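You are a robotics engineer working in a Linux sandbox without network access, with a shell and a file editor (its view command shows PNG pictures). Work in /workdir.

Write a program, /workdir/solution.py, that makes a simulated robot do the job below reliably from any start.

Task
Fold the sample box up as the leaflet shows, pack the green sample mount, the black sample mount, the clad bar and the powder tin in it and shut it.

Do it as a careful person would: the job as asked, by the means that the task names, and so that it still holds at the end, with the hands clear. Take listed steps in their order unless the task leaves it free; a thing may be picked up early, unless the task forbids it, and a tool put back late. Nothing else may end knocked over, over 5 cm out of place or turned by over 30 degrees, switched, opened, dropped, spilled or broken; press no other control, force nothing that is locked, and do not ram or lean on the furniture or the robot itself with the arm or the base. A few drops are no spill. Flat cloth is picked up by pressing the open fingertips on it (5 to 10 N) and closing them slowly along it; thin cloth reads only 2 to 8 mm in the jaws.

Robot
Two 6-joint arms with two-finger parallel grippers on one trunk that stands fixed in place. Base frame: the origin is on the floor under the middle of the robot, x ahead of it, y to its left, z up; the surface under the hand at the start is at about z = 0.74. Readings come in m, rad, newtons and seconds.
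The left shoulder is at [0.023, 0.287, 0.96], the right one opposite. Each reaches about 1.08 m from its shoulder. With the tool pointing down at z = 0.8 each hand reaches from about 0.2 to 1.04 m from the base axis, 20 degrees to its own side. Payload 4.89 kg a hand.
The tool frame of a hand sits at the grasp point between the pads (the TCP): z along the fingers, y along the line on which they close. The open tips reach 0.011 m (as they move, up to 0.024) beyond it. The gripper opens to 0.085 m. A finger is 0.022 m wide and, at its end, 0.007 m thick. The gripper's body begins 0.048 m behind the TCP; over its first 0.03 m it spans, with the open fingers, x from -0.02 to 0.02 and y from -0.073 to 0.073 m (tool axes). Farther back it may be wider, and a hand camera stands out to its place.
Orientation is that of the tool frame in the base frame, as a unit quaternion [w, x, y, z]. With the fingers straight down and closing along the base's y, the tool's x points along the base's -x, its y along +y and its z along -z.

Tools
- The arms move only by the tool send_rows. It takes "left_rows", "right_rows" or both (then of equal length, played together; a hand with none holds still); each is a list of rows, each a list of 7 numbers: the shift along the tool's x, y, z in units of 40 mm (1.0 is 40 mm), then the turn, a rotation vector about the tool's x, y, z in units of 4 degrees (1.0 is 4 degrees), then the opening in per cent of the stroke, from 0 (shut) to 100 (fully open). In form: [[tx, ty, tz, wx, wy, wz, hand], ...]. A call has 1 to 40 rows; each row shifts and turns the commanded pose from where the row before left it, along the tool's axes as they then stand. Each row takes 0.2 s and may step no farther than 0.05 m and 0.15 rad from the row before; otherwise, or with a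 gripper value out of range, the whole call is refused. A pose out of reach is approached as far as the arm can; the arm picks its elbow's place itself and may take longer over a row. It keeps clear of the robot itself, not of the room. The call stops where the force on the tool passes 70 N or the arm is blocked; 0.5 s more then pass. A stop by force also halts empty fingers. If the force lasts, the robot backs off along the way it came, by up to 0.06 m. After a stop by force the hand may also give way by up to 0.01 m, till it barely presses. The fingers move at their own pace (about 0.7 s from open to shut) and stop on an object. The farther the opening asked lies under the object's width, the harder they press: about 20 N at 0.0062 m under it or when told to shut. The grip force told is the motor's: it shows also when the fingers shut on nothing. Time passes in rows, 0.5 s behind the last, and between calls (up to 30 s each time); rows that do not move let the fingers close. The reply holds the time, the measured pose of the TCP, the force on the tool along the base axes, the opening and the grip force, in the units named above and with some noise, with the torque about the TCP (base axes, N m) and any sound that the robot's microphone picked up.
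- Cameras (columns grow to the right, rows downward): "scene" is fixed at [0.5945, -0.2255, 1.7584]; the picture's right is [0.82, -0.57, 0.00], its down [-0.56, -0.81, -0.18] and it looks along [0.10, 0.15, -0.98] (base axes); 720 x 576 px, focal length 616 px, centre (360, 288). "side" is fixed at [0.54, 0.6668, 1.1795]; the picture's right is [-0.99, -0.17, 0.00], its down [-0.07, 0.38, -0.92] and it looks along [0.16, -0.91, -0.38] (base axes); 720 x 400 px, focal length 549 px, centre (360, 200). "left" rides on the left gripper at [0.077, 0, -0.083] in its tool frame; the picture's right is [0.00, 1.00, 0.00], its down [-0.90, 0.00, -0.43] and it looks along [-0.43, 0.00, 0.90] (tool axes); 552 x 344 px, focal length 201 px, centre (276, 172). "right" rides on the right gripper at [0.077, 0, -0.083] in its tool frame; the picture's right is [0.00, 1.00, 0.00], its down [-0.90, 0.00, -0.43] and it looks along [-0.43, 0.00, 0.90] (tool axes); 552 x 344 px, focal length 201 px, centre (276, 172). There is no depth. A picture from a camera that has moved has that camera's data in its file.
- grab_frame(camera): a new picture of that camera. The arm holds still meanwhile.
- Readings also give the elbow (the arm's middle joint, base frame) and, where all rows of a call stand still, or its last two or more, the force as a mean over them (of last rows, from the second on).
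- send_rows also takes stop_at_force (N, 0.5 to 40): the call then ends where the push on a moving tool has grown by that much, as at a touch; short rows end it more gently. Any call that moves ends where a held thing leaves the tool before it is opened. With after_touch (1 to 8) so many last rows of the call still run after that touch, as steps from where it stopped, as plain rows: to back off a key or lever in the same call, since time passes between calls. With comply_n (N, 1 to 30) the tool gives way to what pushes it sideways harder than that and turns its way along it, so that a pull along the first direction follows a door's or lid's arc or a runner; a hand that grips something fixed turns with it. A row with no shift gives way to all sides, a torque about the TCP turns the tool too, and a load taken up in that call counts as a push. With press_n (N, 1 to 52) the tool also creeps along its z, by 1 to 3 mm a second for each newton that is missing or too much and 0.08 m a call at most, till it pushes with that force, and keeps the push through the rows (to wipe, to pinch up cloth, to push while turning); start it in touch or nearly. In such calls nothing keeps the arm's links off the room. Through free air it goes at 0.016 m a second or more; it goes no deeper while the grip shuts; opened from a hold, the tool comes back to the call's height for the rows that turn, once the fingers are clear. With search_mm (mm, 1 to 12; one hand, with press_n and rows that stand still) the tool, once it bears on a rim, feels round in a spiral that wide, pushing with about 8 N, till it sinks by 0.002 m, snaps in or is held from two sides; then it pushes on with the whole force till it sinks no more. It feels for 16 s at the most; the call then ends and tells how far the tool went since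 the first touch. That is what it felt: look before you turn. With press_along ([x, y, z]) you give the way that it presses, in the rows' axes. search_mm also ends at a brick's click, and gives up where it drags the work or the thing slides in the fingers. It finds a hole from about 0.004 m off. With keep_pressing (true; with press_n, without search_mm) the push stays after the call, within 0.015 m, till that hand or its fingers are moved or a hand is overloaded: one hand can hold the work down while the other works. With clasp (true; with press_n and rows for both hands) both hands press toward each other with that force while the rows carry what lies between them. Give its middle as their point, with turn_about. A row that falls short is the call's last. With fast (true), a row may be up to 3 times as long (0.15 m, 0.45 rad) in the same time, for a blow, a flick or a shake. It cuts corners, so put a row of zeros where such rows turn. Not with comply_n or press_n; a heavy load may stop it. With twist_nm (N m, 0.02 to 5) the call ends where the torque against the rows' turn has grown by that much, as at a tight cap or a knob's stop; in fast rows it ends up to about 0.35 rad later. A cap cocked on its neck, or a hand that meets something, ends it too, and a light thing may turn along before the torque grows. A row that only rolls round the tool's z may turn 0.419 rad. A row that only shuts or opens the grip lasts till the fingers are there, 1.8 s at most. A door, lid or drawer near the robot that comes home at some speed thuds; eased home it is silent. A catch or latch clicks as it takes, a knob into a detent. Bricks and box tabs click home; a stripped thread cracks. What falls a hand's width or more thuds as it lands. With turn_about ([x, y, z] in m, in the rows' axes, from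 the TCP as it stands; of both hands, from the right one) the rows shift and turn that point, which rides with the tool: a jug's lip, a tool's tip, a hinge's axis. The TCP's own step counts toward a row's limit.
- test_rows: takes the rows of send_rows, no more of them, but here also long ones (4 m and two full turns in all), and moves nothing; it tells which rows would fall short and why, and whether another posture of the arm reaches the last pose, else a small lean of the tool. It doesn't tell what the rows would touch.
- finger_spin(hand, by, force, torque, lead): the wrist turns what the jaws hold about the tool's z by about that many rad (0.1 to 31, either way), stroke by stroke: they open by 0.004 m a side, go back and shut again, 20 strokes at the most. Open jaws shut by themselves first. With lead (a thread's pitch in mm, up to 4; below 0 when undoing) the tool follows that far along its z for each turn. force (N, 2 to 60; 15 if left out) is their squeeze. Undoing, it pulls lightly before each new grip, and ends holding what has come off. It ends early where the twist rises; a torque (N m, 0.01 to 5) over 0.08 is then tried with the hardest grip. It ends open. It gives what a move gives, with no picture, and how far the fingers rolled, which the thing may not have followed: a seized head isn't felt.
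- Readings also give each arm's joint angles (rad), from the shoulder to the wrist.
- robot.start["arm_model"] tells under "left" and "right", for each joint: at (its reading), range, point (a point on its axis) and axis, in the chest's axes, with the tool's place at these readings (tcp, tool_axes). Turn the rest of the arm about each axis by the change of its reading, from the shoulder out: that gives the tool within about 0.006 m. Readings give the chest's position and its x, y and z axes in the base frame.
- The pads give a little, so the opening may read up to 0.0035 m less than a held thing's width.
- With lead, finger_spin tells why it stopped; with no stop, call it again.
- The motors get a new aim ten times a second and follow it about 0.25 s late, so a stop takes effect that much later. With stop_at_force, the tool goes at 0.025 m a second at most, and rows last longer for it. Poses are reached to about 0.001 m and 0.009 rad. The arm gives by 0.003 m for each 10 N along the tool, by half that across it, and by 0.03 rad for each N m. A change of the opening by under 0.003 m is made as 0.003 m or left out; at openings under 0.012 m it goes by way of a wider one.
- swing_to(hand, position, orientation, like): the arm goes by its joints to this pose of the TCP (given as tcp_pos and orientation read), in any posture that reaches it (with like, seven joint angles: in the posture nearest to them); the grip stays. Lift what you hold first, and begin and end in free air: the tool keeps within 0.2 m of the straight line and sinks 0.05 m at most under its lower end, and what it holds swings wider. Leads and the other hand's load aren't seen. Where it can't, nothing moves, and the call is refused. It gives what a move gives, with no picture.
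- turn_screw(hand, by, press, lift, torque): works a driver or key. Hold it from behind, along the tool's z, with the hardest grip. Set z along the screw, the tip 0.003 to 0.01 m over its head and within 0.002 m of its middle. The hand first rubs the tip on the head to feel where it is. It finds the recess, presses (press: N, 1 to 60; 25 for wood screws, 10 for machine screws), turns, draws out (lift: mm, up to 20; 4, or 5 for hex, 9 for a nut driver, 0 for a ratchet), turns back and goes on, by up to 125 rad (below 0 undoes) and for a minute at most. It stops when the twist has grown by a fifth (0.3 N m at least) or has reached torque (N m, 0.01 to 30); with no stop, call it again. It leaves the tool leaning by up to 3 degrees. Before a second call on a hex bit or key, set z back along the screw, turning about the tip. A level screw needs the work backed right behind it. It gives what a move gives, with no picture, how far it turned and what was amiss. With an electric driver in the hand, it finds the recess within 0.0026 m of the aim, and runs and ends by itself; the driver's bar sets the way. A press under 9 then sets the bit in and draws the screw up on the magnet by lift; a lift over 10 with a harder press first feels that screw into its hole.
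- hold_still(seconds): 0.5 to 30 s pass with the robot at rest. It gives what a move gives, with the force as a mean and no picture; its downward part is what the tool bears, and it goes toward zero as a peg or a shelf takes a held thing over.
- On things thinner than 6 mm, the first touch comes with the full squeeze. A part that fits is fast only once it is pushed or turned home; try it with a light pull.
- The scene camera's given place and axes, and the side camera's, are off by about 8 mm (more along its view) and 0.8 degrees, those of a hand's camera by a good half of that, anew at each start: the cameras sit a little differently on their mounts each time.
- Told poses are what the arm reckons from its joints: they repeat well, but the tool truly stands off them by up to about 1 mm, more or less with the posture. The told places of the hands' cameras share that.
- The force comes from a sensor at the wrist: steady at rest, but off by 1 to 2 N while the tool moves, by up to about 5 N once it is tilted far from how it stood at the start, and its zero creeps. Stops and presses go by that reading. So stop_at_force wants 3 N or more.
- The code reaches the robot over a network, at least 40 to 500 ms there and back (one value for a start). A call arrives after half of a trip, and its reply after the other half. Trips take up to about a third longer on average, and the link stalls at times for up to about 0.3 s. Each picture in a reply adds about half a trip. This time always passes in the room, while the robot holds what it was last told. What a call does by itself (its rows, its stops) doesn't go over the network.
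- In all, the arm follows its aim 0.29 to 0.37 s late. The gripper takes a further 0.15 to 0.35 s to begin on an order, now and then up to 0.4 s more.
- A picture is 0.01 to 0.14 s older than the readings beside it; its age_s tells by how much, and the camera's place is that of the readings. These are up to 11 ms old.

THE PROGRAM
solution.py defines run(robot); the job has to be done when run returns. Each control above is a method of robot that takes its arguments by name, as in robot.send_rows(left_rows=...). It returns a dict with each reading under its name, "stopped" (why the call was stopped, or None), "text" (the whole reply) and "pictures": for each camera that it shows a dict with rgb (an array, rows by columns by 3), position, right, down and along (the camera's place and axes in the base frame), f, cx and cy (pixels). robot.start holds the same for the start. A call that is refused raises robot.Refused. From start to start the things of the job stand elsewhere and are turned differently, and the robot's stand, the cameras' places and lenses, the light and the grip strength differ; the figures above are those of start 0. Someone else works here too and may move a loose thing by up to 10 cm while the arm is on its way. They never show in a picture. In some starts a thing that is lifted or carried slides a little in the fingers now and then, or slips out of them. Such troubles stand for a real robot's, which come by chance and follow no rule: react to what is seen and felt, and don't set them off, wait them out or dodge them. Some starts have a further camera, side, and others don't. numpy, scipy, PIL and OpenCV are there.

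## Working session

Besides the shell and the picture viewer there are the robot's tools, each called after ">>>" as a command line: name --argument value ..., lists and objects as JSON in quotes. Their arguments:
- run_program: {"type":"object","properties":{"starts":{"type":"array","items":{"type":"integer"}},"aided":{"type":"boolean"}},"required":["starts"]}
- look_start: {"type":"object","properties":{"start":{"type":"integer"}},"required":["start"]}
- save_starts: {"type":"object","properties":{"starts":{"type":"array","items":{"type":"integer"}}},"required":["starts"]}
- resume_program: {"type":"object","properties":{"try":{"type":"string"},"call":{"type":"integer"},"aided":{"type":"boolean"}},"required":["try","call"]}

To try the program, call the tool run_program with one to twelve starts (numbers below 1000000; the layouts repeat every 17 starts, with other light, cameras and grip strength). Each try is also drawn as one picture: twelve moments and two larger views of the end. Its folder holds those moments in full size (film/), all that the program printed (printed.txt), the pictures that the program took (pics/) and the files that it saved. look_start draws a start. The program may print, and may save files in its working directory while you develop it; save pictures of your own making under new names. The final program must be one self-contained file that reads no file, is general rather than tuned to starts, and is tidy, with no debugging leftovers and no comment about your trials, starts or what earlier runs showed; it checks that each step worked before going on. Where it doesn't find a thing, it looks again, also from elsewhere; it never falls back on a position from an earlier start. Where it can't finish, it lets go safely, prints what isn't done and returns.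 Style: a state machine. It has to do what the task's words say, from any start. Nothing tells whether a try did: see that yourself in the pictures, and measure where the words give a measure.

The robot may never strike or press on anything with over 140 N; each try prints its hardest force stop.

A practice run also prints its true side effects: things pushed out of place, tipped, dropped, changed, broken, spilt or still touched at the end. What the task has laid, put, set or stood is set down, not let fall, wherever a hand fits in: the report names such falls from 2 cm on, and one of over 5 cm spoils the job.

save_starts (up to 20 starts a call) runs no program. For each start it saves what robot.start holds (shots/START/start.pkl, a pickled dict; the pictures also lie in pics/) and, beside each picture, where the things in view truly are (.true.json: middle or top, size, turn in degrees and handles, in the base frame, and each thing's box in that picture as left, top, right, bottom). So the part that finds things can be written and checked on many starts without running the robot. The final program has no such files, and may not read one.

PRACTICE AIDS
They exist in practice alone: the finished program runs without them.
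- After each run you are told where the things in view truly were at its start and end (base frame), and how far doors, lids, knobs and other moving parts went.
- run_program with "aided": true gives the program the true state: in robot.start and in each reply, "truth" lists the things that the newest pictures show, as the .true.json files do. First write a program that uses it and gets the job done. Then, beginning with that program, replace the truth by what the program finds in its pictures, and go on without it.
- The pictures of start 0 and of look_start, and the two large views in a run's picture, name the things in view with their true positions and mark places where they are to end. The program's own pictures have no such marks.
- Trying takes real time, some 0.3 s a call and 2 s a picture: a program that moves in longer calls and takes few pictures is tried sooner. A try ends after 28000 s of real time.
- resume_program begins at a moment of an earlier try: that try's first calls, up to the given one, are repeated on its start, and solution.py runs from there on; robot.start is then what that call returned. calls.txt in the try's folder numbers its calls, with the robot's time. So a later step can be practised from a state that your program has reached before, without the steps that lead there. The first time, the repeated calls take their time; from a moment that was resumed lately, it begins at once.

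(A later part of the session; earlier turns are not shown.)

```bash
cd /workdir && cat src/50_job.py
```

```text
# ---------------------------------------------------------------- the job

REST = {"left": Pose(vec(330, 400, 260), down(180)), "right": Pose(vec(310, -360, 260), down(180))}
Hold = namedtuple("Hold", "hand x y camera lean toward force")
HOLD_FLOOR = {hand: Hold(hand, 35, 45 * s, 90 * s, 12, 90 * s, 48) for hand, s in SIDE.items()}
HOLD_FRONT = {hand: Hold(hand, -32, 40 * s, 135 * s, 22, 140 * s, 30) for hand, s in SIDE.items()}
HOLD_LID = Hold("left", 150, 40, 90, 15, 135, 48)

# A crease is made by bending a panel as far as `bend`; it then springs back to about `rest`.
Crease = namedtuple("Crease", "hand hold length bend rest least")
CREASES = {
    "right side": Crease("right", HOLD_FLOOR["left"], 39.5, 152, 90, 72),
    "left side": Crease("left", HOLD_FLOOR["right"], 39.5, 152, 90, 72),
    "right wing": Crease("right", HOLD_LID, 31.3, 70, 39, 27),
}

# A panel of the lid is pinched at a point, by fingers that come from a heading on the flat blank.
# It is then led through stages: the angles of the back wall, the lid and the panel, and a wait.
Bend = namedtuple("Bend", "hand panel point come stages")
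BENDS = {
    "back wall": Bend("right", "right wing", (160, -102), -58, [
        (93, 0, 66, 7), (52, 0, 66, 0), (50, 46, 66, 5), (52, 27, 42, 0)]),
    "right wing": Bend("right", "right wing", (221, -105), -30, [(52, 25, 124, 7), (52, 25, 66, 0)]),
    "left wing": Bend("left", "left wing", (221, 105), 30, [(52, 25, 124, 7), (52, 25, 66, 0)]),
    "flap": Bend("right", "flap", (273, -15), -18, [(42, -6, 124, 7), (47, 5, 68, 0)]),
}
ROLLED = {"front wall": 53.0, "wall top": 58.0, "inner wall": 28.0}
LOCKED = {"front wall": 89.0, "wall top": 88.0, "inner wall": 93.0}
SHUT = {"back wall": 89.0, "lid": 91.0, "flap": 92.0, "left wing": 88.0, "right wing": 88.0}
SPRUNG = {"lid": 45.0, "back wall": 52.0, "flap": 92.0, "left wing": 66.0, "right wing": 66.0}
RECOVER = ("recover",)


def ears(side):
    return [side + " back ear", side + " front ear"]


def on_lid(back, lid, along, inward):
    """The x and z of a point that lies along the lid and inward of it, in box coordinates."""
    return (76.5 + 39 * cos(back) + along * cos(back + lid) - inward * sin(back + lid),
            1.5 + 39 * sin(back) + along * sin(back + lid) + inward * cos(back + lid))


class Job:
    """The state machine. Each state acts and looks; what is then known decides on the next state."""

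    TRIES = {"place": 14, "pack": 7, "find_items": 8, "lock_front": 5}

    def __init__(self, robot):
        self.hands = Hands(robot)
        self.errors = {camera: np.zeros(6) for camera in (*HANDS, "scene")}
        self.box = self.table = self.clutter = self.fixtures = None
        self.holding = self.carrying = self.unconfirmed = None
        self.folds = dict(FLAT)
        self.guesses = [{}]
        self.items = {}
        self.done = set()
        self.visits = Counter()

    def run(self):
        state = self.next_state()
        while state and self.visits[state] < self.TRIES.get(state[0], 4):
            self.visits[state] += 1
            try:
                getattr(self, state[0])(*state[1:])
                state = self.next_state()
            except (Trouble, self.hands.robot.Refused) as trouble:
                print(f"{' '.join(state)}: {trouble}")
                if state != RECOVER:
                    state, self.visits[RECOVER] = RECOVER, 0
        self.withdraw()
        if state:
            print(f"Gave up at '{' '.join(state)}'. Not done: {', '.join(self.left_to_do())}.")
        else:
            print("The box is folded, packed and shut.")

    def next_state(self):
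        if self.table is None:
            return ("survey",)
        if "shut" in self.done:
            return None
        if self.missing():
            return ("find_items",)
        state = self.next_fold() or next((("pack", n) for n in ITEMS if not self.packed(n)), ("shut",))
        if any(map(self.in_box, ITEMS)):
            return state
        if state[0] != "pack":
            room = self.room_needed()
            for name, place in self.items.items():
                if room.distance(item_points(name, place)).min() < 4 and self.visits["park", name] < 4:
                    return ("park", name)
        return state if self.well_placed(state) else ("place", *state)

    def next_fold(self):
        def creased(name):
            return self.folds[name] >= CREASES[name].least

        if "lock" not in self.done:
            for side in ("right", "left"):
                if not creased(side + " side") and max(self.folds[ear] for ear in ears(side)) < 45:
                    return ("crease", side + " side")
            for side in ("left", "right"):
                if side not in self.done:
                    return ("turn_ears", side)
            return ("lock_front",) if self.folds["wall top"] > 35 else ("roll_front",)
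        if self.folds["back wall"] < 25:
            return ("bend", "back wall") if creased("right wing") else ("crease", "right wing")
        slope = self.folds["back wall"] + self.folds["lid"]
        for name in ("right wing", "left wing", "flap"):
            if self.folds[name] < 50:
                return ("bend", name if slope > 64 else "back wall")
        return ("bend", "flap") if slope > 62 and not self.done & set(ITEMS) else None

    def station(self, state):
        at_edge, near = stations(self.table)
        return near if "lock" in self.done and state[0] not in ("pack", "shut") else at_edge

    def is_flat(self):
        return max(self.folds.values()) < 30

    def well_placed(self, state):
        """Whether the box is near enough its station. Only the flat blank can be turned."""
        goal = self.station(state)
        off = vec(self.box.x - goal.x, self.box.y - goal.y, wrap(self.box.yaw - goal.yaw) * self.is_flat())
        strict = self.is_flat() and self.visits[("place", *state)] < 10
        return (np.abs(off) < ((10, 20, 6) if strict else (15, 32, 10))).all()

    def room_needed(self):
        works = stations(self.table)
        return room_needed(self.box, self.folds, strokes(self.box, works[0]), works)

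    def missing(self):
        return [name for name in ITEMS if name not in self.items]

    def in_box(self, name):
        return "lock" in self.done and name in self.items \
            and (np.abs(self.box.from_table(self.items[name].origin)[:2]) < (74, 90)).all()

    def packed(self, name):
        return name in self.done and self.in_box(name)

    def left_to_do(self):
        folding = ["folding the box"] if self.table is None or self.next_fold() else []
        return folding + [f"packing the {name}" for name in ITEMS if not self.packed(name)] + ["shutting the box"]

    # ------------------------------------------------------------ looking

    def view(self, camera):
        picture = self.hands.picture(camera)
        return View(camera, picture, self.errors[camera], np.vstack([self.hands.balls(hand) for hand in HANDS]))

    def expect(self, folds, *mishaps):
        """Notes what the next moves should make of these folds, and what else they might."""
        self.guesses = [folds, *mishaps, {name: self.folds[name] for name in folds}]
        self.folds.update(folds)

    def look(self, *hands):
        """Finds the box near its last place, and measures the folds that may have changed."""
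        views = [self.view(camera) for camera in (*hands, "scene")]
        fit = self.measure(views, self.box)
        if fit.match < 0.55:
            fit = max(fit, self.measure(views, self.box_in(views[-1])), key=lambda f: f.match)
        if fit.match < 0.5 or fit.doubt > 1.0:
            raise Trouble("the box is not as expected")
        self.box_moved(fit.place)
        self.folds = fit.folds
        self.guesses = [{name: fit.folds[name] for name in ("back wall", "lid") if fit.folds[name] > 25}]
        return views[-1]

    def box_in(self, scene):
        """Where the scene shows the box, which may have been pushed or moved."""
        place = search_box(scene, self.folds, self.box, 150, self.box.yaw + np.arange(-60, 61, 3))
        return fit_box([scene], place or self.box, self.folds).place

    def measure(self, views, place):
        """The best fit that comes of the guesses; a good one ends the search."""
        fits = []
        for guess in self.guesses:
            folds = {**self.folds, **guess}
            for name in guess:
                folds[name] = scan_fold(views, place, folds, name)
            fits.append(fit_box(views, place, folds, list(guess)))
            if fits[-1].match > 0.66:
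                break
        return max(fits, key=lambda fit: fit.match)

    def box_moved(self, place):
        for name in list(filter(self.in_box, ITEMS)):
            x, y, _ = place.to_table(self.box.from_table(self.items[name].origin))
            self.items[name] = Place(x, y, self.items[name].yaw + place.yaw - self.box.yaw)
        self.box = place

    def look_for_items(self, view, names):
        """Searches the view for these items, wherever nothing else is known to stand."""
        front, wall, line = self.table
        spots = table_grid(4, 0, (front, front + 500), (wall, min(line + 250, 450))).reshape(-1, 3)
        if self.fixtures:
            spots = spots[self.fixtures.distance(spots) > 8]
        for name, place in self.items.items():
            if name not in names:
                spots = spots[np.linalg.norm(spots - place.origin, axis=1) > 28]
        found = ItemFinder(view, self.box, self.folds).search(names, spots)
        self.items.update(found)
        self.done -= set(found)
        return not self.missing()

    def map_table(self, scene):
        """Checks where the items are, looks for those that have gone, and maps what else stands about."""
        finder, lost = ItemFinder(scene, self.box, self.folds), self.missing()
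        for name, place in list(self.items.items()):
            found = finder.near(name, place)
            if found and not self.packed(name):
                self.items[name] = found
            elif not found and finder.shows(name, place):
                lost.append(name)
                if not self.packed(name):
                    del self.items[name]
        if lost:
            self.look_for_items(scene, lost)
        self.clutter = find_clutter(scene, self.table, self.box, self.folds, self.items)
        if self.fixtures is None and not self.missing():
            self.fixtures = self.clutter

    def survey(self):
        """Finds the flat blank, learns from it how the cameras sit, and maps the table."""
        self.hands.travel(240, **REST)
        scene = self.view("scene")
        place = search_box(scene, FLAT)
        if place is None:
            place = self.search_with_hands(lambda view: search_box(view, FLAT))
        self.box = fit_box([scene], place, FLAT).place
        middle = Place(*self.box.to_table((60, 0, 0))[:2], (self.box.yaw + 90) % 180 - 90 + 10 * self.visits["survey",] - 10)
        spots = {"right": [((-40, -40, 130), down(-90, 8, 180)), ((-110, 0, 140), down(180, 5))],
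                 "left": [((-70, 60, 140), down(90, 15, 135)), ((-130, 10, 140), down(180, 15, 135))]}
        views = [scene]
        for hand in spots:
            for point, axes in spots[hand]:
                self.hands.travel(130, **{hand: tip_pose(middle, point, axes)})
                views.append(self.view(hand))
            self.hands.travel(180, **{hand: REST[hand]})
        places = [search_box(view, FLAT, self.box, 80, self.box.yaw + np.arange(-4, 5, 2)) for view in views]
        if None in places:
            raise Trouble("a camera does not show the blank")
        box, errors, sound = calibrate(views, places)
        if not sound:
            raise Trouble("the cameras do not agree on the blank")
        self.box, self.errors = box, errors
        scene = self.view("scene")
        self.table = find_table(scene, box)
        if self.table is None:
            raise Trouble("the table's edges are not in sight")
        self.map_table(scene)

    def search_with_hands(self, find):
        """Looks over the table with the hands' cameras until `find` finds something."""
        front = self.table.front if self.table else 480
        for hand, spots in (("left", [(60, 60), (60, -120)]), ("right", [(60, -380), (220, -380), (60, -220)])):
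            for x, y in spots:
                self.hands.travel(200, **{hand: tip_pose(TABLE, (front + x, y, 200), down(180, 10))})
                found = find(self.view(hand))
                if found:
                    break
            self.hands.travel(200, **{hand: REST[hand]})
            if found:
                return found
        raise Trouble("nothing found")

    def overview(self):
        self.let_go(to_rest=True)
        self.map_table(self.look())

    def find_items(self):
        self.overview()
        if self.missing():
            self.search_with_hands(lambda view: self.look_for_items(view, self.missing()))
            self.clutter = find_clutter(self.view("scene"), self.table, self.box, self.folds, self.items)

    # ------------------------------------------------------------ holding and moving the box

    def at(self, point, axes, opening=0.0, edge=(0, 0, 0), step=40.0):
        return tip_pose(self.box, point, axes, opening, edge)._replace(step=step)

    def headroom(self):
        """A height at which fingertips pass over the box."""
        return max(70.0, folded_rims(self.box, self.folds)[0][:, 2].max() + 20)

    def let_go(self, to_rest=False):
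        """Takes both hands off the box, each to its own side."""
        self.holding = None
        height = max(self.headroom(), 175 * to_rest)
        x, y, _ = self.box.to_table(PIVOT)
        aside = {hand: tip_pose(TABLE, (min(x, 680), max(y + 200 * s, self.table.wall + 210), height + 20), down(180))
                 for hand, s in SIDE.items()}
        self.hands.travel(height, **(REST if to_rest else aside))

    def hold(self, hold):
        """Pins the box to the table with one hand's shut fingers."""
        if self.holding == hold:
            return
        self.let_go()
        axes = down(hold.camera, hold.lean, hold.toward)
        self.hands.travel(self.headroom(), **{hold.hand: self.at((hold.x, hold.y, 60), axes)})
        self.look(*HANDS)
        self.hands.move(hold.hand, self.at((hold.x, hold.y, 60), axes))
        self.hands.lower(**{hold.hand: self.at((hold.x, hold.y, 9), axes)})
        self.hands.press(hold.hand, hold.force)
        self.hands.press(hold.hand, hold.force, self.hands.force(hold.hand) * (0.4, 0.4, 0))
        if self.hands.force(hold.hand)[2] < 0.7 * hold.force or self.hands.tip(hold.hand)[2] > 10:
            raise Trouble("the box is not pinned down")
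        self.holding = hold

    def place(self, *next_state):
        """One stroke that slides the box toward its station: with two hands while it is flat."""
        goal = strokes(self.box, self.station(next_state))[0]
< truncated lines 316-473 >
            follow(((-79, 27), (-46, 29)), ((-79, 20), (-50, 21)), ((-79, 16), (-55, 16)), ((-78, 14), (-60, 14)))
            hands.insist({"right": [at((-73.1, 14), (-73, 14))] * 5})
            for _ in range(9):
                if hands.opening("right") < 10.5:
                    return
                hands.shift("right", 1.5 * Z)
            hands.grip("right", 30)
        raise Trouble("the inner wall does not come round")

    def lock_front(self):
        """Folds the inner wall down and pushes its tabs into the floor's slots until both click."""
        hands, at = self.hands, self.straddle
        self.hold(HOLD_FLOOR["left"])
        self.hover("right", at((-125, 80), (-70, 112), 40))
        if self.folds["front wall"] > 75:
            hands.move("right", at((-88, 70), (-58, 70), 40))
        else:
            hands.clicks = 0
            self.expect(ROLLED)
            self.swing_inner_wall()
            hands.grip("right", 30)
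        self.expect(LOCKED)
        hands.move("right", at((-88, 13), (-58, 13), 10))
        hands.take_aim("right", loaded=False)
        hands.insist({"right": [at((-73.1, 13), (-73, 13))] * 6})
        while hands.clicks < 2 and hands.force("right")[2] < 34 and hands.aim["right"].point[2] > 18:
            hands.shift("right", -1.5 * Z)
        hands.grip("right", 30)
        hands.move("right", at((-88, 70), (-58, 70), 15))
        hands.move("right", *[self.at((-72, 0, 70), down(-90))] * 3, self.at((-72, 0, 48), down(-90), step=10))
        hands.press("right", 25)
        hands.move("right", self.at((-72, 0, 70), down(-90), step=10))
        if hands.clicks >= 2:
            self.expect({"front wall": LOCKED["front wall"]})
        self.hover("right", self.at((-40, -20, 90), down(-90)))
        if self.folds["front wall"] > 78 and (hands.clicks >= 2 or self.visits["lock_front",] >= 4):
            self.done.add("lock")

    def bend(self, name):
        """Pinches a panel of the lid and leads the back wall, the lid and that panel through their stages."""
        hands, (hand, panel, point, come, stages) = self.hands, BENDS[name]
        hinges = ("back wall", "lid", panel)

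        def at(angles, opening=0.0, off=0.0, step=8.0):
            axes, shift = panel_frames(self.box, {**self.folds, **dict(zip(hinges, angles))})[panel]
            along, across = -heading(come), -SIDE[hand] * Z
            tool = axes @ np.stack([np.cross(across, along), across, along], 1)
            tcp = vec(*point, CARD / 2) - along * (off + tip_length(opening))
            return Pose(shift + axes @ tcp, tool, opening, step)

        def found():
            back, lid, angle = (self.folds[hinge] for hinge in hinges)
            return vec(back, lid, max(angle, stages[0][2]) if name == "back wall" else angle)

        self.hold(HOLD_FRONT[OTHER[hand]])
        self.hover(hand, at(found(), 42, 65, 40))
        angles = found()
        self.expect(dict(zip(hinges, stages[-1])))
        hands.move(hand, at(angles, 42, 40, 20), at(angles, 42, 7), at(angles, 20, 2), at(angles))
        hands.grip(hand, 0)
        if not 1.2 < hands.opening(hand) < 6:
            raise Trouble(f"the {panel} is not between the fingers")
        for *stage, seconds in stages:
            if hands.move(hand, *map(at, np.linspace(angles, stage, 9)[1:])):
                raise Trouble(f"the {panel} slipped from the fingers")
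            if seconds:
                hands.wait(seconds)
            angles = stage
        hands.insist({hand: [at(angles, 36, 3)] * 4})
        hands.insist({hand: [at(angles, 36, 55, 12)]})
        self.let_go()
        self.look(*HANDS)

    # ------------------------------------------------------------ moving the items

    def ground(self, place):
        """The height at which an item stands there: on the card or on the table."""
        lying = [outline for outline in folded_outlines(self.box, self.folds) if outline[:, 2].max() < 8]
        return CARD * any(inside(outline, place.origin) for outline in lying)

    def surroundings(self, name):
        others = {other: place for other, place in self.items.items() if other != name}
        return Surroundings(self.hands.arms, self.table, self.clutter, self.box, self.folds, others)

    def parking_spot(self, name):
        """The nearest spot of bare table that is out of the way and easy for a hand to get at."""
        front, wall, line = self.table
        spots = table_grid(8, 0, (front + 45, min(front + 450, 860)), (wall + 185, min(line, 150) + 120)).reshape(-1, 3)
        room = np.minimum(self.room_needed().distance(spots) - ITEMS[name].length / 2 + 35, self.clutter.distance(spots) - 15)
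        for other, place in self.items.items():
            if other != name:
                room = np.minimum(room, np.linalg.norm(spots - place.origin, axis=1) - 35)
        far = np.linalg.norm(spots - self.items[name].origin, axis=1)
        return spots[np.argmin(far + 30 * np.maximum(50 - room, 0))]

    def park(self, name):
        """Sets an item down where it is out of the way."""
        self.overview()
        if name not in self.items:
            return
        place, spot = self.items[name], self.parking_spot(name)
        goal = Place(spot[0], spot[1], place.yaw)
        grasp = self.surroundings(name).choose([
            (grasp, grasp.hand, [grasp_pose(grasp, spot, lift, 18) for spot in (place, goal) for lift in (0, 75)],
             grasp_cost(grasp, place, self.box)) for grasp in grasps(name, (0, 12, -12, 24, -24, 34, -34))])
        if grasp is None:
            raise Trouble("no way to take hold of the " + name)
        self.carry(name, grasp, [goal])

    def slot(self, name):
        """The item's own place in the box or, if that is taken, the nearest free one."""
        item = ITEMS[name]
        spots = table_grid(2, 0, (-64 + item.width / 2, 69 - item.width / 2),
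                           (-76 + item.length / 2, 77 - item.length / 2)).reshape(-1, 3)
        cost = np.linalg.norm(spots[:, :2] - item.slot, axis=1)
        rim = spots[:, None] + item_rim(item, 90)[0]
        for other, place in self.items.items():
            if other != name and self.in_box(other):
                taken = self.box.from_table(item_points(other, place)[:24])
                gap = np.linalg.norm(rim[:, :, None] - taken, axis=3).min((1, 2))
                cost += 100 * np.maximum(6 - gap, 0)
        return self.box.to_table(spots[np.argmin(cost)])

    def pack(self, name):
        """Sets an item down on the box's floor."""
        self.overview()
        if name not in self.items or self.packed(name):
            return
        place, (x, y, _), options = self.items[name], self.slot(name), []
        gate = self.box.to_table((-10, np.copysign(205, self.box.from_table(place.origin)[1]), 0))
        gate, foot = (place.origin, CARD) if self.in_box(name) else (gate, 0.0)
        is_round = ITEMS[name].length == ITEMS[name].width
        for grasp in grasps(name, [0]):
            for yaw in np.array((180, 90, 270)) - grasp.camera if is_round else (90, 270):
                way = [Place(gate[0], gate[1], place.yaw), Place(gate[0], gate[1], self.box.yaw + yaw),
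                       Place(x, y, self.box.yaw + yaw)]
                poses = [grasp_pose(grasp, place, lift, 18) for lift in (foot, 75)] + [grasp_pose(grasp, way[-1], CARD, 9)]
                poses += [grasp_pose(grasp, spot, CARRY_HEIGHT) for spot in between(place, way[0], 2)]
                twist = abs(wrap(way[-1].yaw - place.yaw))
                options.append(((grasp, way), grasp.hand, poses, grasp_cost(grasp, place, self.box) + twist / 40))
        choice = self.surroundings(name).choose(options)
        if self.in_box(name) and (choice is None or self.visits["pack", name] > 4):
            self.done.add(name)
        elif choice is None:
            self.park(name)
        else:
            self.carry(name, *choice)

    def carry(self, name, grasp, way):
        """Takes the item, carries it low by way of these places, and sets it down by touch."""
        hands, hand, planned = self.hands, grasp.hand, self.items[name]
        hands.travel(175, **{hand: grasp_pose(grasp, planned, 75, 18)})
        place = ItemFinder(self.view(hand), self.box, self.folds).near(name, planned)
        if place is None and not (self.unconfirmed and np.linalg.norm(self.unconfirmed.origin - planned.origin) < 5):
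            self.unconfirmed = planned
            return
        place = place or planned
        is_round = ITEMS[name].length == ITEMS[name].width
        place = place._replace(yaw=planned.yaw + (not is_round) * ((place.yaw - planned.yaw + 90) % 180 - 90))
        hands.take_aim(hand, loaded=False)
        hands.move(hand, grasp_pose(grasp, place, 35, 18)._replace(step=20))
        hands.lower(**{hand: grasp_pose(grasp, place, self.ground(place), 18)})
        hands.grip(hand, grasp.width - 10, 5)
        if not -5 < hands.opening(hand) - grasp.width < 3:
            raise Trouble(f"the {name} is not between the fingers")
        self.carrying = (hand, grasp_pose(grasp, place, self.ground(place), -10), grasp.width)
        poses = [grasp_pose(grasp, spot, CARRY_HEIGHT, -10)._replace(step=20) for spot in [place] + way]
        if hands.move(hand, *poses) or hands.opening(hand) < grasp.width - 6:
            self.carrying = None
            del self.items[name]
            raise Trouble(f"the {name} slipped out of the fingers")
        self.set_down(grasp_pose(grasp, way[-1], self.ground(way[-1]), -10))
        self.items[name] = way[-1]
        if self.in_box(name):
            self.done.add(name)
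        hands.shift(hand, 60 * Z, 20)

    def set_down(self, pose):
        """Lowers the held item until it stands, and opens the fingers."""
        hand, _, width = self.carrying
        if self.hands.move(hand, raised(pose, 14)._replace(step=5), stop_at_force=5) == "touch":
            raise Trouble("the item came down on something")
        self.hands.feel(hand, -18 * Z, 3.5)
        self.hands.grip(hand, width + 9)
        self.carrying = None

    # ------------------------------------------------------------ shutting

    def on_lid_corner(self, back, lid, along, tilt, y, over=0.0, lean=30.0, opening=44.0, step=8.0):
        """The right hand with one finger on the lid and the other, if open, beside the right wing."""
        axes = turn(Y, tilt) @ down(180, lean, -90)
        x, z = on_lid(back, lid, along, -CARD / 2)
        edge = (11 * np.clip((180 - back - lid - tilt) / 5, -1, 1), opening / 2, 0)
        return self.at(vec(x, y, z) + over * axes[:, 2], axes, opening, edge, step)

    def at_left_wing(self, lid, y, step):
        x, z = on_lid(90, lid, 112, 22)
        return self.at((x, y, z), turn(Y, 0.7 * (90 - lid)) @ down(90, 25), 0, BACK_EDGE, step)

    def shut(self):
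        """Brings the lid over, steers the wings inside the sides and the flap inside the front."""
        hands, corner, wing = self.hands, self.on_lid_corner, self.at_left_wing

        def front(x, z, step=40.0):
            return self.at((x, 45, z), down(180, 20), 0, BACK_EDGE, step)

        self.overview()
        if not all(map(self.packed, ITEMS)):
            return
        self.let_go()
        self.look(*HANDS)
        hands.travel(self.headroom(), left=front(-71, 52), right=self.at((250, -90, 160), down(180, 30, -90), 44))
        hands.press("left", 12)
        self.expect(SHUT, SPRUNG)
        hands.move("right", self.at((250, -80, 130), down(180, 30, -90), 44), corner(38, 0, 141, 10, -65, 22, step=20))
        hands.insist({"right": [corner(*angles, -65, over) for *angles, over in (
            (50, 0, 141, 12, 22), (65, 0, 141, 15, 22), (80, 0, 130, 25, 0), (90, 5, 125, 35, 0),
            (90, 20, 120, 45, 0), (90, 35, 115, 45, 0), (90, 44, 112, 44, 0))]})
        hands.wait(5)
        hands.shift("left", self.box.axes @ (-10, 10, 25))
        hands.take_aim("left", loaded=False)
        hands.move("left", self.at((-80, 135, 110), down(120, 20)), wing(42, 115, 40), wing(42, 103, 4))
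        hands.insist({"left": [wing(42, 83, 4)], "right": [corner(90, 44, 112, 44, -45, step=4)]})
        for lid in (52, 58, 65, 72):
            hands.insist({"left": [wing(lid - 2, 83, 5)], "right": [corner(90, lid, 112, 90 - lid, -45, step=5)]})
        hands.insist({"left": [wing(70, 110, 5)], "right": [corner(90, 72, 112, 18, -45, lean=0, step=5)]})
        hands.move_both({"left": [self.at((-60, 125, 90), down(130, 20)), self.at((-110, 60, 75), down(180, 20)), front(-80, 51)],
                         "right": [corner(90, 72, 112, 18, -45, lean=0, opening=0)]})
        hands.move("left", front(-64, 51, 3))
        hands.move("right", corner(90, 80, 112, 10, -45, lean=0, opening=0, step=3))
        hands.move("left", front(-90, 56, 8))
        last = [corner(90, lid, 112, max(0, 90 - lid), -45, lean=0, opening=0, step=4) for lid in (85, 90, 93)]
        hands.move("right", *last, stop_at_force=15)
        hands.wait(7)
        hands.shift("right", 12 * Z, 4)
        self.let_go()
        self.look(*HANDS)
        if self.folds["back wall"] + self.folds["lid"] > 176 and min(self.folds[name] for name in SHUT) > 45:
            self.done.add("shut")

    # ------------------------------------------------------------ when something goes wrong

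    def free_hands(self):
        """Puts back what a hand carries, and lifts both hands off whatever they touch."""
        hands = self.hands
        if self.carrying:
            hand, origin, _ = self.carrying
            hands.take_aim(hand)
            hands.move(hand, hands.aim[hand]._replace(point=vec(*hands.aim[hand].point[:2], origin.point[2] + CARRY_HEIGHT)),
                       raised(origin, CARRY_HEIGHT)._replace(step=20))
            self.set_down(origin)
        for hand in HANDS:
            hands.take_aim(hand)
            if hands.opening(hand) > 1.2:
                hands.grip(hand, min(hands.opening(hand) + 14, STROKE))
            hands.insist({hand: slow(6, raised(hands.aim[hand], max(0, 60 - hands.tip(hand)[2])))})
        self.holding = None

    def recover(self):
        """Takes the hands away and finds out afresh how the box and the items lie."""
        self.free_hands()
        self.hands.travel(200, **REST)
        if self.table is None:
            return
        scene = self.view("scene")
        self.box_moved(self.box_in(scene))
        self.let_go()
        if self.visits[RECOVER] > 1:
            free = SHUT if "lock" in self.done else ["left side", "right side", *ears("left"), *ears("right"), *ROLLED]
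            self.guesses.append({name: self.folds[name] for name in free})
        self.look(*HANDS)
        self.map_table(scene)

    def withdraw(self):
        try:
            self.free_hands()
            self.hands.travel(200, **REST)
        except (Trouble, self.hands.robot.Refused) as trouble:
            print(f"The hands could not be taken all the way back: {trouble}")


def run(robot):
    Job(robot).run()
```

```bash
cd /workdir && sed -n 312,478p src/50_job.py
```

```text
    def place(self, *next_state):
        """One stroke that slides the box toward its station: with two hands while it is flat."""
        goal = strokes(self.box, self.station(next_state))[0]
        self.let_go()
        if self.is_flat():
            fingers = drag_grips(self.box, goal, self.table, self.hands.arms)
        else:
            fingers = {"left": (vec(20, 0, 0), down(120, 15))}
        self.hands.travel(self.headroom(), **{
            hand: self.at(point + 60 * Z, axes) for hand, (point, axes) in fingers.items()})
        self.look(*fingers)
        self.hands.move_both({hand: [self.at(point + z * Z, axes) for z in (60, 40)]
                              for hand, (point, axes) in fingers.items()})
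        self.hands.lower(**{hand: self.at(point + 11 * Z, axes) for hand, (point, axes) in fingers.items()})
        for hand in fingers:
            if not self.hands.feel(hand, -12 * Z):
                raise Trouble("no card under the finger")
        way = between(self.box, goal, 16)
        self.hands.move_both({hand: [carried(raised(self.hands.aim[hand], -5), self.box, place)._replace(step=8)
                                     for place in [self.box] + way] for hand in fingers})
        self.box_moved(way[12])
        self.hands.move_both({hand: slow(4, raised(self.hands.aim[hand], 16)) for hand in fingers})
        self.let_go()
        self.box_moved(self.box_in(self.view("scene")))
        self.look(*HANDS)

    # ------------------------------------------------------------ folding

    def hover(self, hand, pose):
        """Brings the hand over its work and looks at the box from there."""
        self.hands.travel(self.headroom(), **{hand: pose})
        before = self.box
        self.look(*HANDS)
        if np.linalg.norm(self.box.origin - before.origin) > 12 or abs(wrap(self.box.yaw - before.yaw)) > 8:
            raise Trouble("the box has moved")
        self.hands.take_aim(hand, loaded=False)

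    def feel_edge(self, hand, edge, way, expected):
        """Feels inward for a cut edge of the card; tells how far outside `expected` it lies."""
        off = 6.0
        for _ in range(3):
            touched = self.hands.feel(hand, -(off + 6) * self.box.axes @ way)
            off = (self.box.from_table(self.hands.tip(hand, edge)) - expected) @ way
            if off < 2.5:
                break
        if touched and abs(off) < 3.5:
            return off
        raise Trouble("the card's edge is not where it was seen")

    def crease(self, name):
        """Lifts a panel by its edge, gets under it, and bends it over far enough to stay up."""
        crease, hands = CREASES[name], self.hands
        hand, length, way = crease.hand, crease.length, PANELS[name].way
        hinge, axes, grip, before = PANELS[name].hinge * (1, 1, 0), down(bearing(way)), length - 7, self.folds[name]

        def at(out, z, step):
            return self.at(hinge + way * out + Z * z, axes, 0, BACK_EDGE, step)

        def arc(angles, radius, step):
            return [at(radius * cos(a) + 1.3 * sin(a), 1.5 + radius * sin(a) - 1.3 * cos(a), step) for a in angles]

        self.hold(crease.hold)
        self.hover(hand, at(length + 6, 60, 40))
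        self.expect({name: crease.rest, **{ear: -19.0 for ear in PANELS if PANELS[ear].parent == name}})
        hands.move(hand, at(length + 6, 40, 20))
        hands.lower(**{hand: at(length + 6, 6, 5)})
        if not hands.feel(hand, -10 * Z) or abs(hands.tip(hand)[2]) > 2.8:
            raise Trouble("no bare table beside the " + name)
        hinge[2] = hands.tip(hand)[2]
        hands.move(hand, at(length + 6, 4, 5))
        hands.take_aim(hand, loaded=False)
        hands.move(hand, at(length + 6, 1.1 if before < 12 else 0.3, 3))
        if before < 12:
            hinge += way * self.feel_edge(hand, BACK_EDGE, way, hinge + way * length)
            hands.move(hand, at(length, 0.3, 3), at(grip, 0.2, 3), *arc((8, 16, 24, 32, 40), grip, 3),
                       at(length + 4, 0.6 * length, 10), at(length + 4, 5, 10), at(length + 3, 0.3, 4))
        bend = min(crease.bend + 8 * (self.visits["crease", name] - 1) * (before > crease.rest / 2), 172)
        hands.move(hand, at(grip + 2, 0.3, 3), *arc((10, 20, 30, *np.linspace(45, min(bend, 90), 4)), grip, 3))
        if hands.tip(hand)[2] < grip - 7:
            raise Trouble("the finger is caught under the " + name)
        if bend < 110:
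            hands.wait(7)
            hands.move(hand, at(length + 2, grip, 8), at(length + 2, 60, 20))
        else:
            height = 1.5 + length * sin(bend) - 1.5 * cos(bend)
            hands.move(hand, *arc([110], grip, 5), *arc([125], grip + 1, 5), *arc([138], grip + 3, 5),
                       at(-length - 1, height + 1, 3), at(-length - 1, height - 2, 3))
            hands.wait(3)
            hands.shift(hand, Z * np.clip(1.3 * (hinge[2] + height - hands.tip(hand)[2]), -5, 5))
            hands.wait(4)
            hands.move(hand, at(6 - length, length + 8, 8), at(6 - length, 65, 20))
        self.hover(hand, at(length - 10, 70, 40))

    def turn_ears(self, hand):
        """Swings the two ears of one side in across the box, then sets the side upright again."""
        s, hands = SIDE[hand], self.hands
        axes, side, before = down(90 * s), hand + " side", dict(self.folds)

        def at(end, angle, gap=0.0, z=20.0, step=10.0):
            along, across = vec(end * cos(angle), -s * sin(angle), 0), vec(end * sin(angle), s * cos(angle), 0)
            off = CARD / 2 + gap + 7 * abs(across[0]) + 11 * abs(across[1])
            return self.at(vec(73 * end, 91.5 * s, z) + 33 * along + off * across, axes, step=step)

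        self.hold(HOLD_FLOOR[OTHER[hand]])
        self.hover(hand, self.at((0, 120 * s, 70), axes))
        self.expect(dict.fromkeys([side, *ears(hand)], 90.0))
        for ear, end in zip(ears(hand), (1, -1)):
            if before[ear] < 68:
                start = np.clip(before[ear] - 26, -60, -35) if before[ear] < 40 else before[ear] - 30
                hands.move(hand, at(end, start, 12, 65, 40))
                hands.lower(**{hand: at(end, start, 12)})
                hands.move(hand, *[at(end, angle) for angle in np.linspace(start + 5, 157, 14)])
                hands.wait(5)
                hands.move(hand, *[at(end, angle, step=15) for angle in (130, 100, 70)], at(end, 70, z=65, step=20))
        hands.move(hand, *[self.at((0, y * s, z), axes, 0, BACK_EDGE, step) for y, z, step in (
            (107.5, 65, 40), (107.5, 30, 15), (89.3, 31.5, 4), (107.5, 30, 10), (107.5, 65, 20))])
        self.hover(hand, self.at((0, 110 * s, 80), axes))
        if min(self.folds[name] for name in [side, *ears(hand)]) >= 68:
            self.done.add(hand)

    def roll_front(self):
        """Lifts the front strip, which overhangs the table, and rolls it over the ears."""
        hands, axes, hinge = self.hands, down(180), vec(-76.5, 0, 0)

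        def at(x, z, step):
            return self.at(hinge + vec(x + 76.5, 0, z), axes, 0, BACK_EDGE, step)

        self.hold(HOLD_FLOOR["left"])
        self.hover("right", at(-166, 70, 40))
        flat = self.folds["front wall"] < 8
        self.expect(ROLLED)
        hands.move("right", at(-166, 30, 20))
        hands.lower(right=at(-166, -6, 5))
        if flat:
            hinge -= X * self.feel_edge("right", BACK_EDGE, -X, hinge - 83 * X)
        lift = [at(-76.5 - 79 * cos(a), 79 * sin(a) - max(6, 1 + a / 10), 3.5) for a in range(0, 101, 10)]
        roll = [at(x, z, 5) for x, z in ((-52, 65), (-42, 59), (-34, 53), (-30, 46), (-28, 40), (-28, 34),
                                         (-28, 28), (-30, 22), (-32, 17), (-32, 11))]
        hands.move("right", *lift, *roll)
        hands.wait(5)
        hands.move("right", at(-24, 45, 10), at(-50, 70, 10), at(-100, 90, 10))
        self.hover("right", at(-100, 100, 40))

    def straddle(self, outer, inner, step=4.0):
        """The right hand across the front wall, its two fingertips at these x and z."""
        outer, inner = vec(*outer), vec(*inner)
        x, z = (outer + inner) / 2
        return self.at((x, 0, z), down(-90, bearing(inner - outer), 180), np.linalg.norm(inner - outer), step=step)

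    def swing_inner_wall(self):
        """Pinches the inner wall toward the front wall, lifting it until its tabs scrape past the floor."""
        hands, at = self.hands, self.straddle

        def follow(*tips):
            for outer, inner in tips:
                hands.insist({"right": [at(outer, inner)]})

        hands.move("right", at((-125, 80), (-70, 112), 40), at((-112, 28), (-57, 64), 15))
        follow(((-95, 28), (-44, 66)), ((-78, 28), (-36, 64)), ((-78, 28), (-50, 59)), ((-78, 28), (-49, 46)),
               ((-78, 28), (-47, 37)))
        for _ in range(4):
            follow(((-79, 27), (-46, 29)), ((-79, 20), (-50, 21)), ((-79, 16), (-55, 16)), ((-78, 14), (-60, 14)))
            hands.insist({"right": [at((-73.1, 14), (-73, 14))] * 5})
            for _ in range(9):
                if hands.opening("right") < 10.5:
                    return
```

```bash
cd /workdir && cat src/10_head.py src/20_box.py src/40_robot.py
```

```text
"""Folds the sample box, packs the two mounts, the clad bar and the powder tin, and shuts it.

Lengths are in mm and angles in degrees. "Table" coordinates are those of the robot's base, with
z = 0 on the table top. "Box" coordinates have their origin under the middle of the box's floor,
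x toward the lid and y to the left of that.
"""
from collections import Counter, namedtuple
from functools import cached_property

import cv2
import numpy as np
from scipy.spatial.transform import Rotation

TABLE_TOP = np.array([0.0, 0.0, 740.0])
X, Y, Z = np.eye(3)


# ---------------------------------------------------------------- geometry

def vec(*values):
    return np.array(values, float)


def unit(v):
    return np.asarray(v, float) / np.linalg.norm(v, axis=-1, keepdims=True)


def sin(angle):
    return np.sin(np.radians(angle))


def cos(angle):
    return np.cos(np.radians(angle))


def wrap(angle):
    return (angle + 180.0) % 360.0 - 180.0


def ramp(values, low, high):
    return np.clip((values - low) / (high - low), 0, 1)


def heading(angle):
    return vec(cos(angle), sin(angle), 0)


def bearing(v):
    return float(np.degrees(np.arctan2(v[1], v[0])))


def turn(axis, angle):
    x, y, z = unit(axis)
    k = np.array([[0, -z, y], [z, 0, -x], [-y, x, 0]])
    return np.eye(3) + sin(angle) * k + (1 - cos(angle)) * k @ k


def from_base(point):
    return np.asarray(point, float) * 1000.0 - TABLE_TOP


def inside(outline, points):
    """Which of the points lie within the polygon."""
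    x, y = points[..., 0, None], points[..., 1, None]
    (x0, y0), (x1, y1) = outline[:, :2].T, np.roll(outline[:, :2], -1, 0).T
    crossing = ((y0 > y) != (y1 > y)) & (x < x0 + (y - y0) * (x1 - x0) / (y1 - y0 + 1e-9))
    return crossing.sum(-1) % 2 == 1


class Place(namedtuple("Place", "x y yaw")):
    """Where something stands on the table."""

    @property
    def origin(self):
        return vec(self.x, self.y, 0)

    @property
    def axes(self):
        return turn(Z, self.yaw)

    def to_table(self, points):
        return np.asarray(points, float) @ self.axes.T + self.origin

    def from_table(self, points):
        return (np.asarray(points, float) - self.origin) @ self.axes


# ---------------------------------------------------------------- the box

CARD = 3.0
Panel = namedtuple("Panel", "parent hinge way outline")


def mirrored(half):
    return half + [(x, -y) for x, y in reversed(half)]


def box_panels():
    """The panels of the flat blank, each with its hinge and the way it runs from there."""
    table = {
        "floor": (None, (0, 0), (1, 0), mirrored([(-77.5, 92.5), (77.5, 92.5)])),
        "front wall": ("floor", (-76.5, 0), (-1, 0), mirrored([(-116.5, 93), (-75.5, 93)])),
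        "wall top": ("front wall", (-115.5, 0), (-1, 0), mirrored([(-123.5, 89), (-114.5, 89)])),
        "inner wall": ("wall top", (-122.5, 0), (-1, 0), mirrored(
            [(-159.5, 33), (-162.5, 35), (-162.5, 66), (-159.5, 68), (-159.5, 86.5), (-121.5, 89)])),
        "back wall": ("floor", (76.5, 0), (1, 0), mirrored([(75.5, 92), (116.5, 92)])),
        "lid": ("back wall", (115.5, 0), (1, 0), mirrored([(114.5, 88), (259.7, 88)])),
        "flap": ("lid", (258.5, 0), (1, 0), mirrored([(257.5, 84.6), (290.3, 69.5)])),
    }
    wing = [(120.5, 86), (127.7, 99.7), (139.8, 110.2), (155.5, 118.3), (241, 118.3), (253.6, 86)]
    for side, s in (("left", 1), ("right", -1)):
        table[side + " side"] = ("floor", (0, 91.5 * s), (0, s), [
            (-74, 90.5 * s), (-74, 131 * s), (74, 131 * s), (74, 90.5 * s)])
        table[side + " wing"] = ("lid", (195, 87 * s), (0, s), [(x, y * s) for x, y in wing])
        for end, e, length in (("front", -1, 50.5), ("back", 1, 47.3)):
            ear = [(72, 95), (72, 129), (73 + 0.6 * length, 129), (73 + length, 119), (73 + length, 95)]
            table[f"{side} {end} ear"] = (
                side + " side", (73 * e, 110 * s), (e, 0), [(x * e, y * s) for x, y in ear])
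    return {name: Panel(parent, vec(*hinge, CARD / 2), vec(*way, 0),
                        np.array([(x, y, CARD / 2) for x, y in outline]))
            for name, (parent, hinge, way, outline) in table.items()}


PANELS = box_panels()
SLOTS = [np.array([(-72, 32 * s), (-72, 69 * s), (-67.5, 69 * s), (-67.5, 32 * s)]) for s in (1, -1)]
FLAT = dict.fromkeys(PANELS, 0.0)


def panel_frames(place, folds):
    """For each panel the rotation and shift that take it from the flat blank to the table."""
    frames = {"floor": (place.axes, place.origin)}
    for name, panel in PANELS.items():
        if panel.parent:
            axes, shift = frames[panel.parent]
            fold = turn(np.cross(panel.way, Z), folds[name])
            frames[name] = (axes @ fold, shift + axes @ (panel.hinge - fold @ panel.hinge))
    return frames


def on_blank(points):
    return np.any([inside(panel.outline, points) for panel in PANELS.values()], 0)


def rim_points(spacing=4.0):
    """Points along the rims of the panels: panel, point, way along, way out, if at a slot, if cut."""
    rims = [(name, panel.outline[:, :2], 1) for name, panel in PANELS.items()]
    rims += [("floor", slot, -1) for slot in SLOTS]
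    found = []
    for name, outline, sense in rims:
        for a, b in zip(outline, np.roll(outline, -1, 0)):
            length = np.linalg.norm(b - a)
            along = vec(*(b - a) / length, 0)
            out = np.cross(along, Z)
            if inside(outline, (a + b) / 2 + 0.3 * out[:2]) == (sense > 0):
                out = -out
            for s in np.arange(3.0 + (length - 6) % spacing / 2, length - 2.9, spacing):
                found.append((name, vec(*a, CARD / 2) + along * s, along, out, sense < 0))
    names, points, along, out, slot = map(np.array, zip(*found))
    return names, points, along, out, slot, slot | ~on_blank(points + 0.3 * out)


RIM_PANEL, RIM_POINT, RIM_ALONG, RIM_OUT, RIM_SLOT, RIM_CUT = rim_points()
RIM_INDEX = np.array([list(PANELS).index(name) for name in RIM_PANEL])


def folded_rims(place, folds):
    """The rim points on the table, and the axes of the panel that each belongs to."""
    frames = panel_frames(place, folds)
    axes = np.array([frames[name][0] for name in PANELS])[RIM_INDEX]
    shifts = np.array([frames[name][1] for name in PANELS])[RIM_INDEX]
    return np.einsum("nij,nj->ni", axes, RIM_POINT) + shifts, axes


def card_between(place, folds, eye, points):
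    """How white the card looks that hides each point from the eye; 0 where none does.

    Card is the whiter the more it faces up toward the light.
    """
    nearest, white = np.ones(len(points)), np.zeros(len(points))
    for name, (axes, shift) in panel_frames(place, folds).items():
        a, b = (eye - shift) @ axes, (points - shift) @ axes
        side = np.sign(a[2] - CARD / 2)
        s = ((1 + side) * CARD / 2 - a[2]) / (b[:, 2] - a[2] + 1e-9)
        hit = (s > 0) & (s < nearest)
        hit[hit] = inside(PANELS[name].outline, a + s[hit, None] * (b[hit] - a))
        nearest[hit], white[hit] = s[hit], whiteness(side * axes[2, 2])
    return white


def whiteness(upward):
    return 0.2 + 0.8 * ramp(upward, 0.1, 0.7)

# ---------------------------------------------------------------- the robot

HANDS = ("left", "right")
OTHER = {"left": "right", "right": "left"}
SIDE = {"left": 1, "right": -1}
STROKE = 85.3
CAMERA_EDGE, BACK_EDGE = (11, 0, 0), (-11, 0, 0)
Pose = namedtuple("Pose", "point axes opening step", defaults=(0.0, 40.0))
TABLE = Place(0, 0, 0)


class Trouble(Exception):
    """A step did not go as it should."""


def tip_length(opening):
    """How far the fingertips reach beyond the TCP."""
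    return float(np.sqrt(57.5 ** 2 - (opening / 2 - 5.7) ** 2) - 33)


def down(camera, lean=0.0, toward=None):
    """Tool axes with the fingers down, the camera on this heading and the wrist leaning."""
    x = heading(camera)
    return turn(np.cross(Z, heading(camera if toward is None else toward)), lean) \
        @ np.stack([x, np.cross(-Z, x), -Z], 1)


def tip_pose(place, point, axes, opening=0.0, edge=(0, 0, 0)):
    """The pose that brings the fingertips (or one edge of them) to a point, in a place's axes."""
    axes = place.axes @ axes
    return Pose(place.to_table(point) - axes @ (vec(*edge) + Z * tip_length(opening)), axes, opening)


def raised(pose, by):
    return pose._replace(point=pose.point + Z * by)


def slow(step, *poses):
    return [pose._replace(step=step) for pose in poses]


def gripper_balls(pose):
    """Balls (x, y, z, radius) that roughly fill the gripper and its camera."""
    tip, half = tip_length(pose.opening), pose.opening / 2
    balls = [(77, 0, -90, 24), (0, 0, -85, 36), (0, 0, -115, 40), (0, 0, -155, 40)]
    for s in (1, -1):
        balls += [(x, s * (half + 3.5), tip - z, 6.5) for x in (5, -5) for z in (6, 15)]
        balls += [(0, s * (half + 5), tip - 28, 13)]
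        balls += [(0, s * ((half + 11) * (1 - t) + (46 + half / 5) * t), (tip - 44) * (1 - t) - 62 * t, 18)
                  for t in (0, 0.33, 0.67, 1)]
    balls = np.array(balls)
    return np.c_[pose.point + balls[:, :3] @ pose.axes.T, balls[:, 3]]


class Arm:
    """The kinematics of one arm, to tell what it reaches and where its links then are."""

    JOINTS = [0, 1, 3, 4, 5, 6]

    def __init__(self, start, hand):
        model = start["arm_model"][hand]
        chest = from_base(start["chest position"])
        self.zero, self.limits, points, self.ways = (
            np.array(model[key])[self.JOINTS] for key in ("at", "range", "point", "axis"))
        self.points = chest + 1000 * points
        self.tool = Pose(chest + 1000 * np.array(model["tcp"]),
                         Rotation.from_matrix(np.array(model["tool_axes"]).T).as_matrix())

    def chain(self, angles):
        """The tool's place and axes at these joint angles, and each joint's place and axis."""
        axes, shift, points, ways = np.eye(3), np.zeros(3), [], []
        for point, way, angle in zip(self.points, self.ways, np.degrees(angles - self.zero)):
            points.append(axes @ point + shift)
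            ways.append(axes @ way)
            joint = turn(ways[-1], angle)
            axes, shift = joint @ axes, joint @ (shift - points[-1]) + points[-1]
        return axes @ self.tool.point + shift, axes @ self.tool.axes, np.array(points), np.array(ways)

    def solve(self, pose):
        """Joint angles for the pose with the elbow well bent, or None."""
        angles = self.zero
        for _ in range(30):
            point, axes, points, ways = self.chain(angles)
            miss = np.r_[pose.point - point, 300 * Rotation.from_matrix(pose.axes @ axes.T).as_rotvec()]
            if np.abs(miss).max() < 0.5:
                return angles if angles[2] > 0.3 else None
            slopes = np.vstack([np.cross(ways, point - points).T, 300 * ways.T])
            change = slopes.T @ np.linalg.solve(slopes @ slopes.T + 10 * np.eye(6), miss)
            angles = np.clip(angles + change / max(1, np.abs(change).max() / 0.4),
                             self.limits[:, 0] + 0.1, self.limits[:, 1] - 0.1)
        return None

    def within_reach(self, pose):
        """The pose, drawn back toward the shoulder as far as it takes to reach it."""
        back = unit((self.points[0] - pose.point) * (1, 1, 0))
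        drawn = (pose._replace(point=pose.point + back * by) for by in range(0, 160, 20))
        return next((near for near in drawn if self.solve(near) is not None), pose)

    def balls(self, angles):
        """Balls that roughly fill the links."""
        point, axes, joints, _ = self.chain(angles)
        across, wrist = unit(joints[1] - joints[0]), point - 242 * axes[:, 2]
        links = [(joints[1], joints[2] + 131 * across, 58), (joints[2] + 131 * across, joints[2], 58),
                 (joints[2], joints[3], 44), (joints[3] - 15 * across, joints[4], 42),
                 (joints[4] + 30 * unit(joints[4] - wrist), wrist, 42),
                 (wrist - 25 * axes[:, 2], point - 170 * axes[:, 2], 42)]
        return np.array([(*(a + (b - a) * t), radius) for a, b, radius in links
                         for t in np.linspace(0, 1, int(np.linalg.norm(b - a) / 35) + 2)])


class Hands:
    """Moves the two hands through poses given in table coordinates."""

    GIVE = vec(0.2, 0.2, 0.4)  # mm per newton along the tool's axes

    def __init__(self, robot):
        self.robot = robot
        self.reply = robot.start
        self.arms = {hand: Arm(robot.start, hand) for hand in HANDS}
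        self.aim = {hand: self.measured(hand) for hand in HANDS}
        self.clicks = 0

    def measured(self, hand):
        w, *xyz = self.reply[hand + "_orientation"]
        return Pose(from_base(self.reply[hand + "_tcp_pos"]), Rotation.from_quat([*xyz, w]).as_matrix(),
                    min(self.opening(hand), STROKE))

    def opening(self, hand):
        return max(0.0, 1000 * self.reply[hand + "_opening"])

    def force(self, hand):
        return np.array(self.reply[hand + "_contact_force"])

    def tip(self, hand, edge=(0, 0, 0)):
        pose = self.measured(hand)
        return pose.point + pose.axes @ (vec(*edge) + Z * tip_length(pose.opening))

    def balls(self, hand):
        angles = np.array(self.reply[hand + "_joint angles"])[Arm.JOINTS]
        return np.vstack([self.arms[hand].balls(angles), gripper_balls(self.measured(hand))])

    def take_aim(self, hand, loaded=True):
        """Reckons the arm's aim anew from where the tool is and what pushes it."""
        point, axes, *_ = self.measured(hand)
        if loaded:
            point = point - axes @ (self.GIVE * (axes.T @ self.force(hand)))
        self.aim[hand] = Pose(point, axes, self.aim[hand].opening)

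    def listen(self, reply):
        self.clicks += sum(line.count("click") for line in reply["text"].split("\n") if "heard" in line)
        return reply

    def picture(self, camera):
        return self.listen(self.robot.grab_frame(camera=camera))["pictures"][camera]

    def wait(self, seconds):
        self.reply = self.listen(self.robot.hold_still(seconds=seconds))

    def row_poses(self, ways):
        """Cuts the ways into rows; hands that move together keep step from pose to pose."""
        now, rows = {hand: self.aim[hand] for hand in ways}, []
        for k in range(max(map(len, ways.values()))):
            goal = {hand: way[min(k, len(way) - 1)] for hand, way in ways.items()}
            twist = {h: Rotation.from_matrix(now[h].axes.T @ goal[h].axes).as_rotvec() for h in ways}
            count = int(np.ceil(max(max(np.linalg.norm(goal[h].point - now[h].point) / goal[h].step,
                                        np.linalg.norm(twist[h]) / 0.13, 1) for h in ways) - 1e-6))
            for t in np.arange(1, count + 1) / count:
                rows.append({h: Pose(now[h].point + t * (goal[h].point - now[h].point),
                                     now[h].axes @ Rotation.from_rotvec(t * twist[h]).as_matrix(),
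                                     now[h].opening + t * (goal[h].opening - now[h].opening))
                             for h in ways})
            now = goal
        return rows

    def row(self, hand, pose):
        last, self.aim[hand] = self.aim[hand], pose
        twist = Rotation.from_matrix(last.axes.T @ pose.axes).as_rotvec()
        return [*map(float, last.axes.T @ (pose.point - last.point) / 40),
                *map(float, np.degrees(twist) / 4), float(np.clip(100 * pose.opening / STROKE, 0, 100))]

    def move_both(self, ways, **options):
        """Plays the ways. Tells "touch" or "loss" (of a held thing) if that ended the move."""
        rows = self.row_poses(ways)
        for first in range(0, len(rows), 40):
            steps = {hand + "_rows": [self.row(hand, row[hand]) for row in rows[first:first + 40]] for hand in ways}
            self.reply = self.listen(self.robot.send_rows(**steps, **options))
            stop = self.reply["stopped"]
            meant = {hand: self.aim[hand].point for hand in ways}
            if stop or "press_n" in options:
                for hand in ways:
                    self.take_aim(hand)
            if stop and "left the tool" in stop:
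                return "loss"
            if stop and "changed" in stop and "stop_at_force" in options:
                return "touch"
            if stop:
                raise Trouble(stop)
            for hand in ways:
                if "press_n" not in options and np.linalg.norm(self.measured(hand).point - meant[hand]) > 35:
                    self.take_aim(hand)
                    raise Trouble(f"the {hand} hand fell short")
        return None

    def move(self, hand, *poses, **options):
        return self.move_both({hand: poses}, **options)

    def insist(self, ways):
        """Moves on where the card only slid along open fingers."""
        for _ in range(4):
            if self.move_both(ways) is None:
                return

    def shift(self, hand, by, step=40.0, **options):
        pose = self.aim[hand]
        return self.move(hand, pose._replace(point=pose.point + by, step=step), **options)

    def feel(self, hand, by, force=4.0):
        """Moves gently until something is touched; tells whether it was."""
        return self.shift(hand, by, 3.0, stop_at_force=force) == "touch"

    def lower(self, **goals):
        """Brings the hands down gently through what should be free air."""
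        if self.move_both({hand: slow(5, goal) for hand, goal in goals.items()}, stop_at_force=7):
            raise Trouble("the fingers came down on something")

    def grip(self, hand, opening, rows=4):
        self.insist({hand: [self.aim[hand]._replace(opening=opening)] * rows})

    def press(self, hand, force, shift=(0, 0, 0)):
        """Presses straight down, and keeps pressing until the hand is moved."""
        pose = self.aim[hand]
        self.move(hand, *[pose._replace(point=pose.point + shift)] * 6, press_n=force, keep_pressing=True,
                  press_along=[float(v) for v in pose.axes.T @ -Z])

    def travel_way(self, hand, goal, height):
        """Up, across with the fingertips at least this high, and down to the goal."""
        start, end = (self.arms[hand].within_reach(raised(pose, max(0, height + 6 - gripper_balls(pose)[4:, 2].min())))
                      for pose in (self.aim[hand]._replace(step=40.0), goal._replace(step=40.0)))
        middle = Pose((start.point + end.point) / 2, down(180), end.opening)
        if Rotation.from_matrix(start.axes.T @ end.axes).magnitude() > 2.0:
            return [start, middle, end, goal]
        return [start, end, end, goal]

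    def travel(self, height, **goals):
        self.move_both({hand: self.travel_way(hand, goal, height) for hand, goal in goals.items()})
        for hand in goals:
            if np.linalg.norm(self.measured(hand).point - self.aim[hand].point) > 2.5:
                self.take_aim(hand, loaded=False)
                self.move(hand, goals[hand])
```

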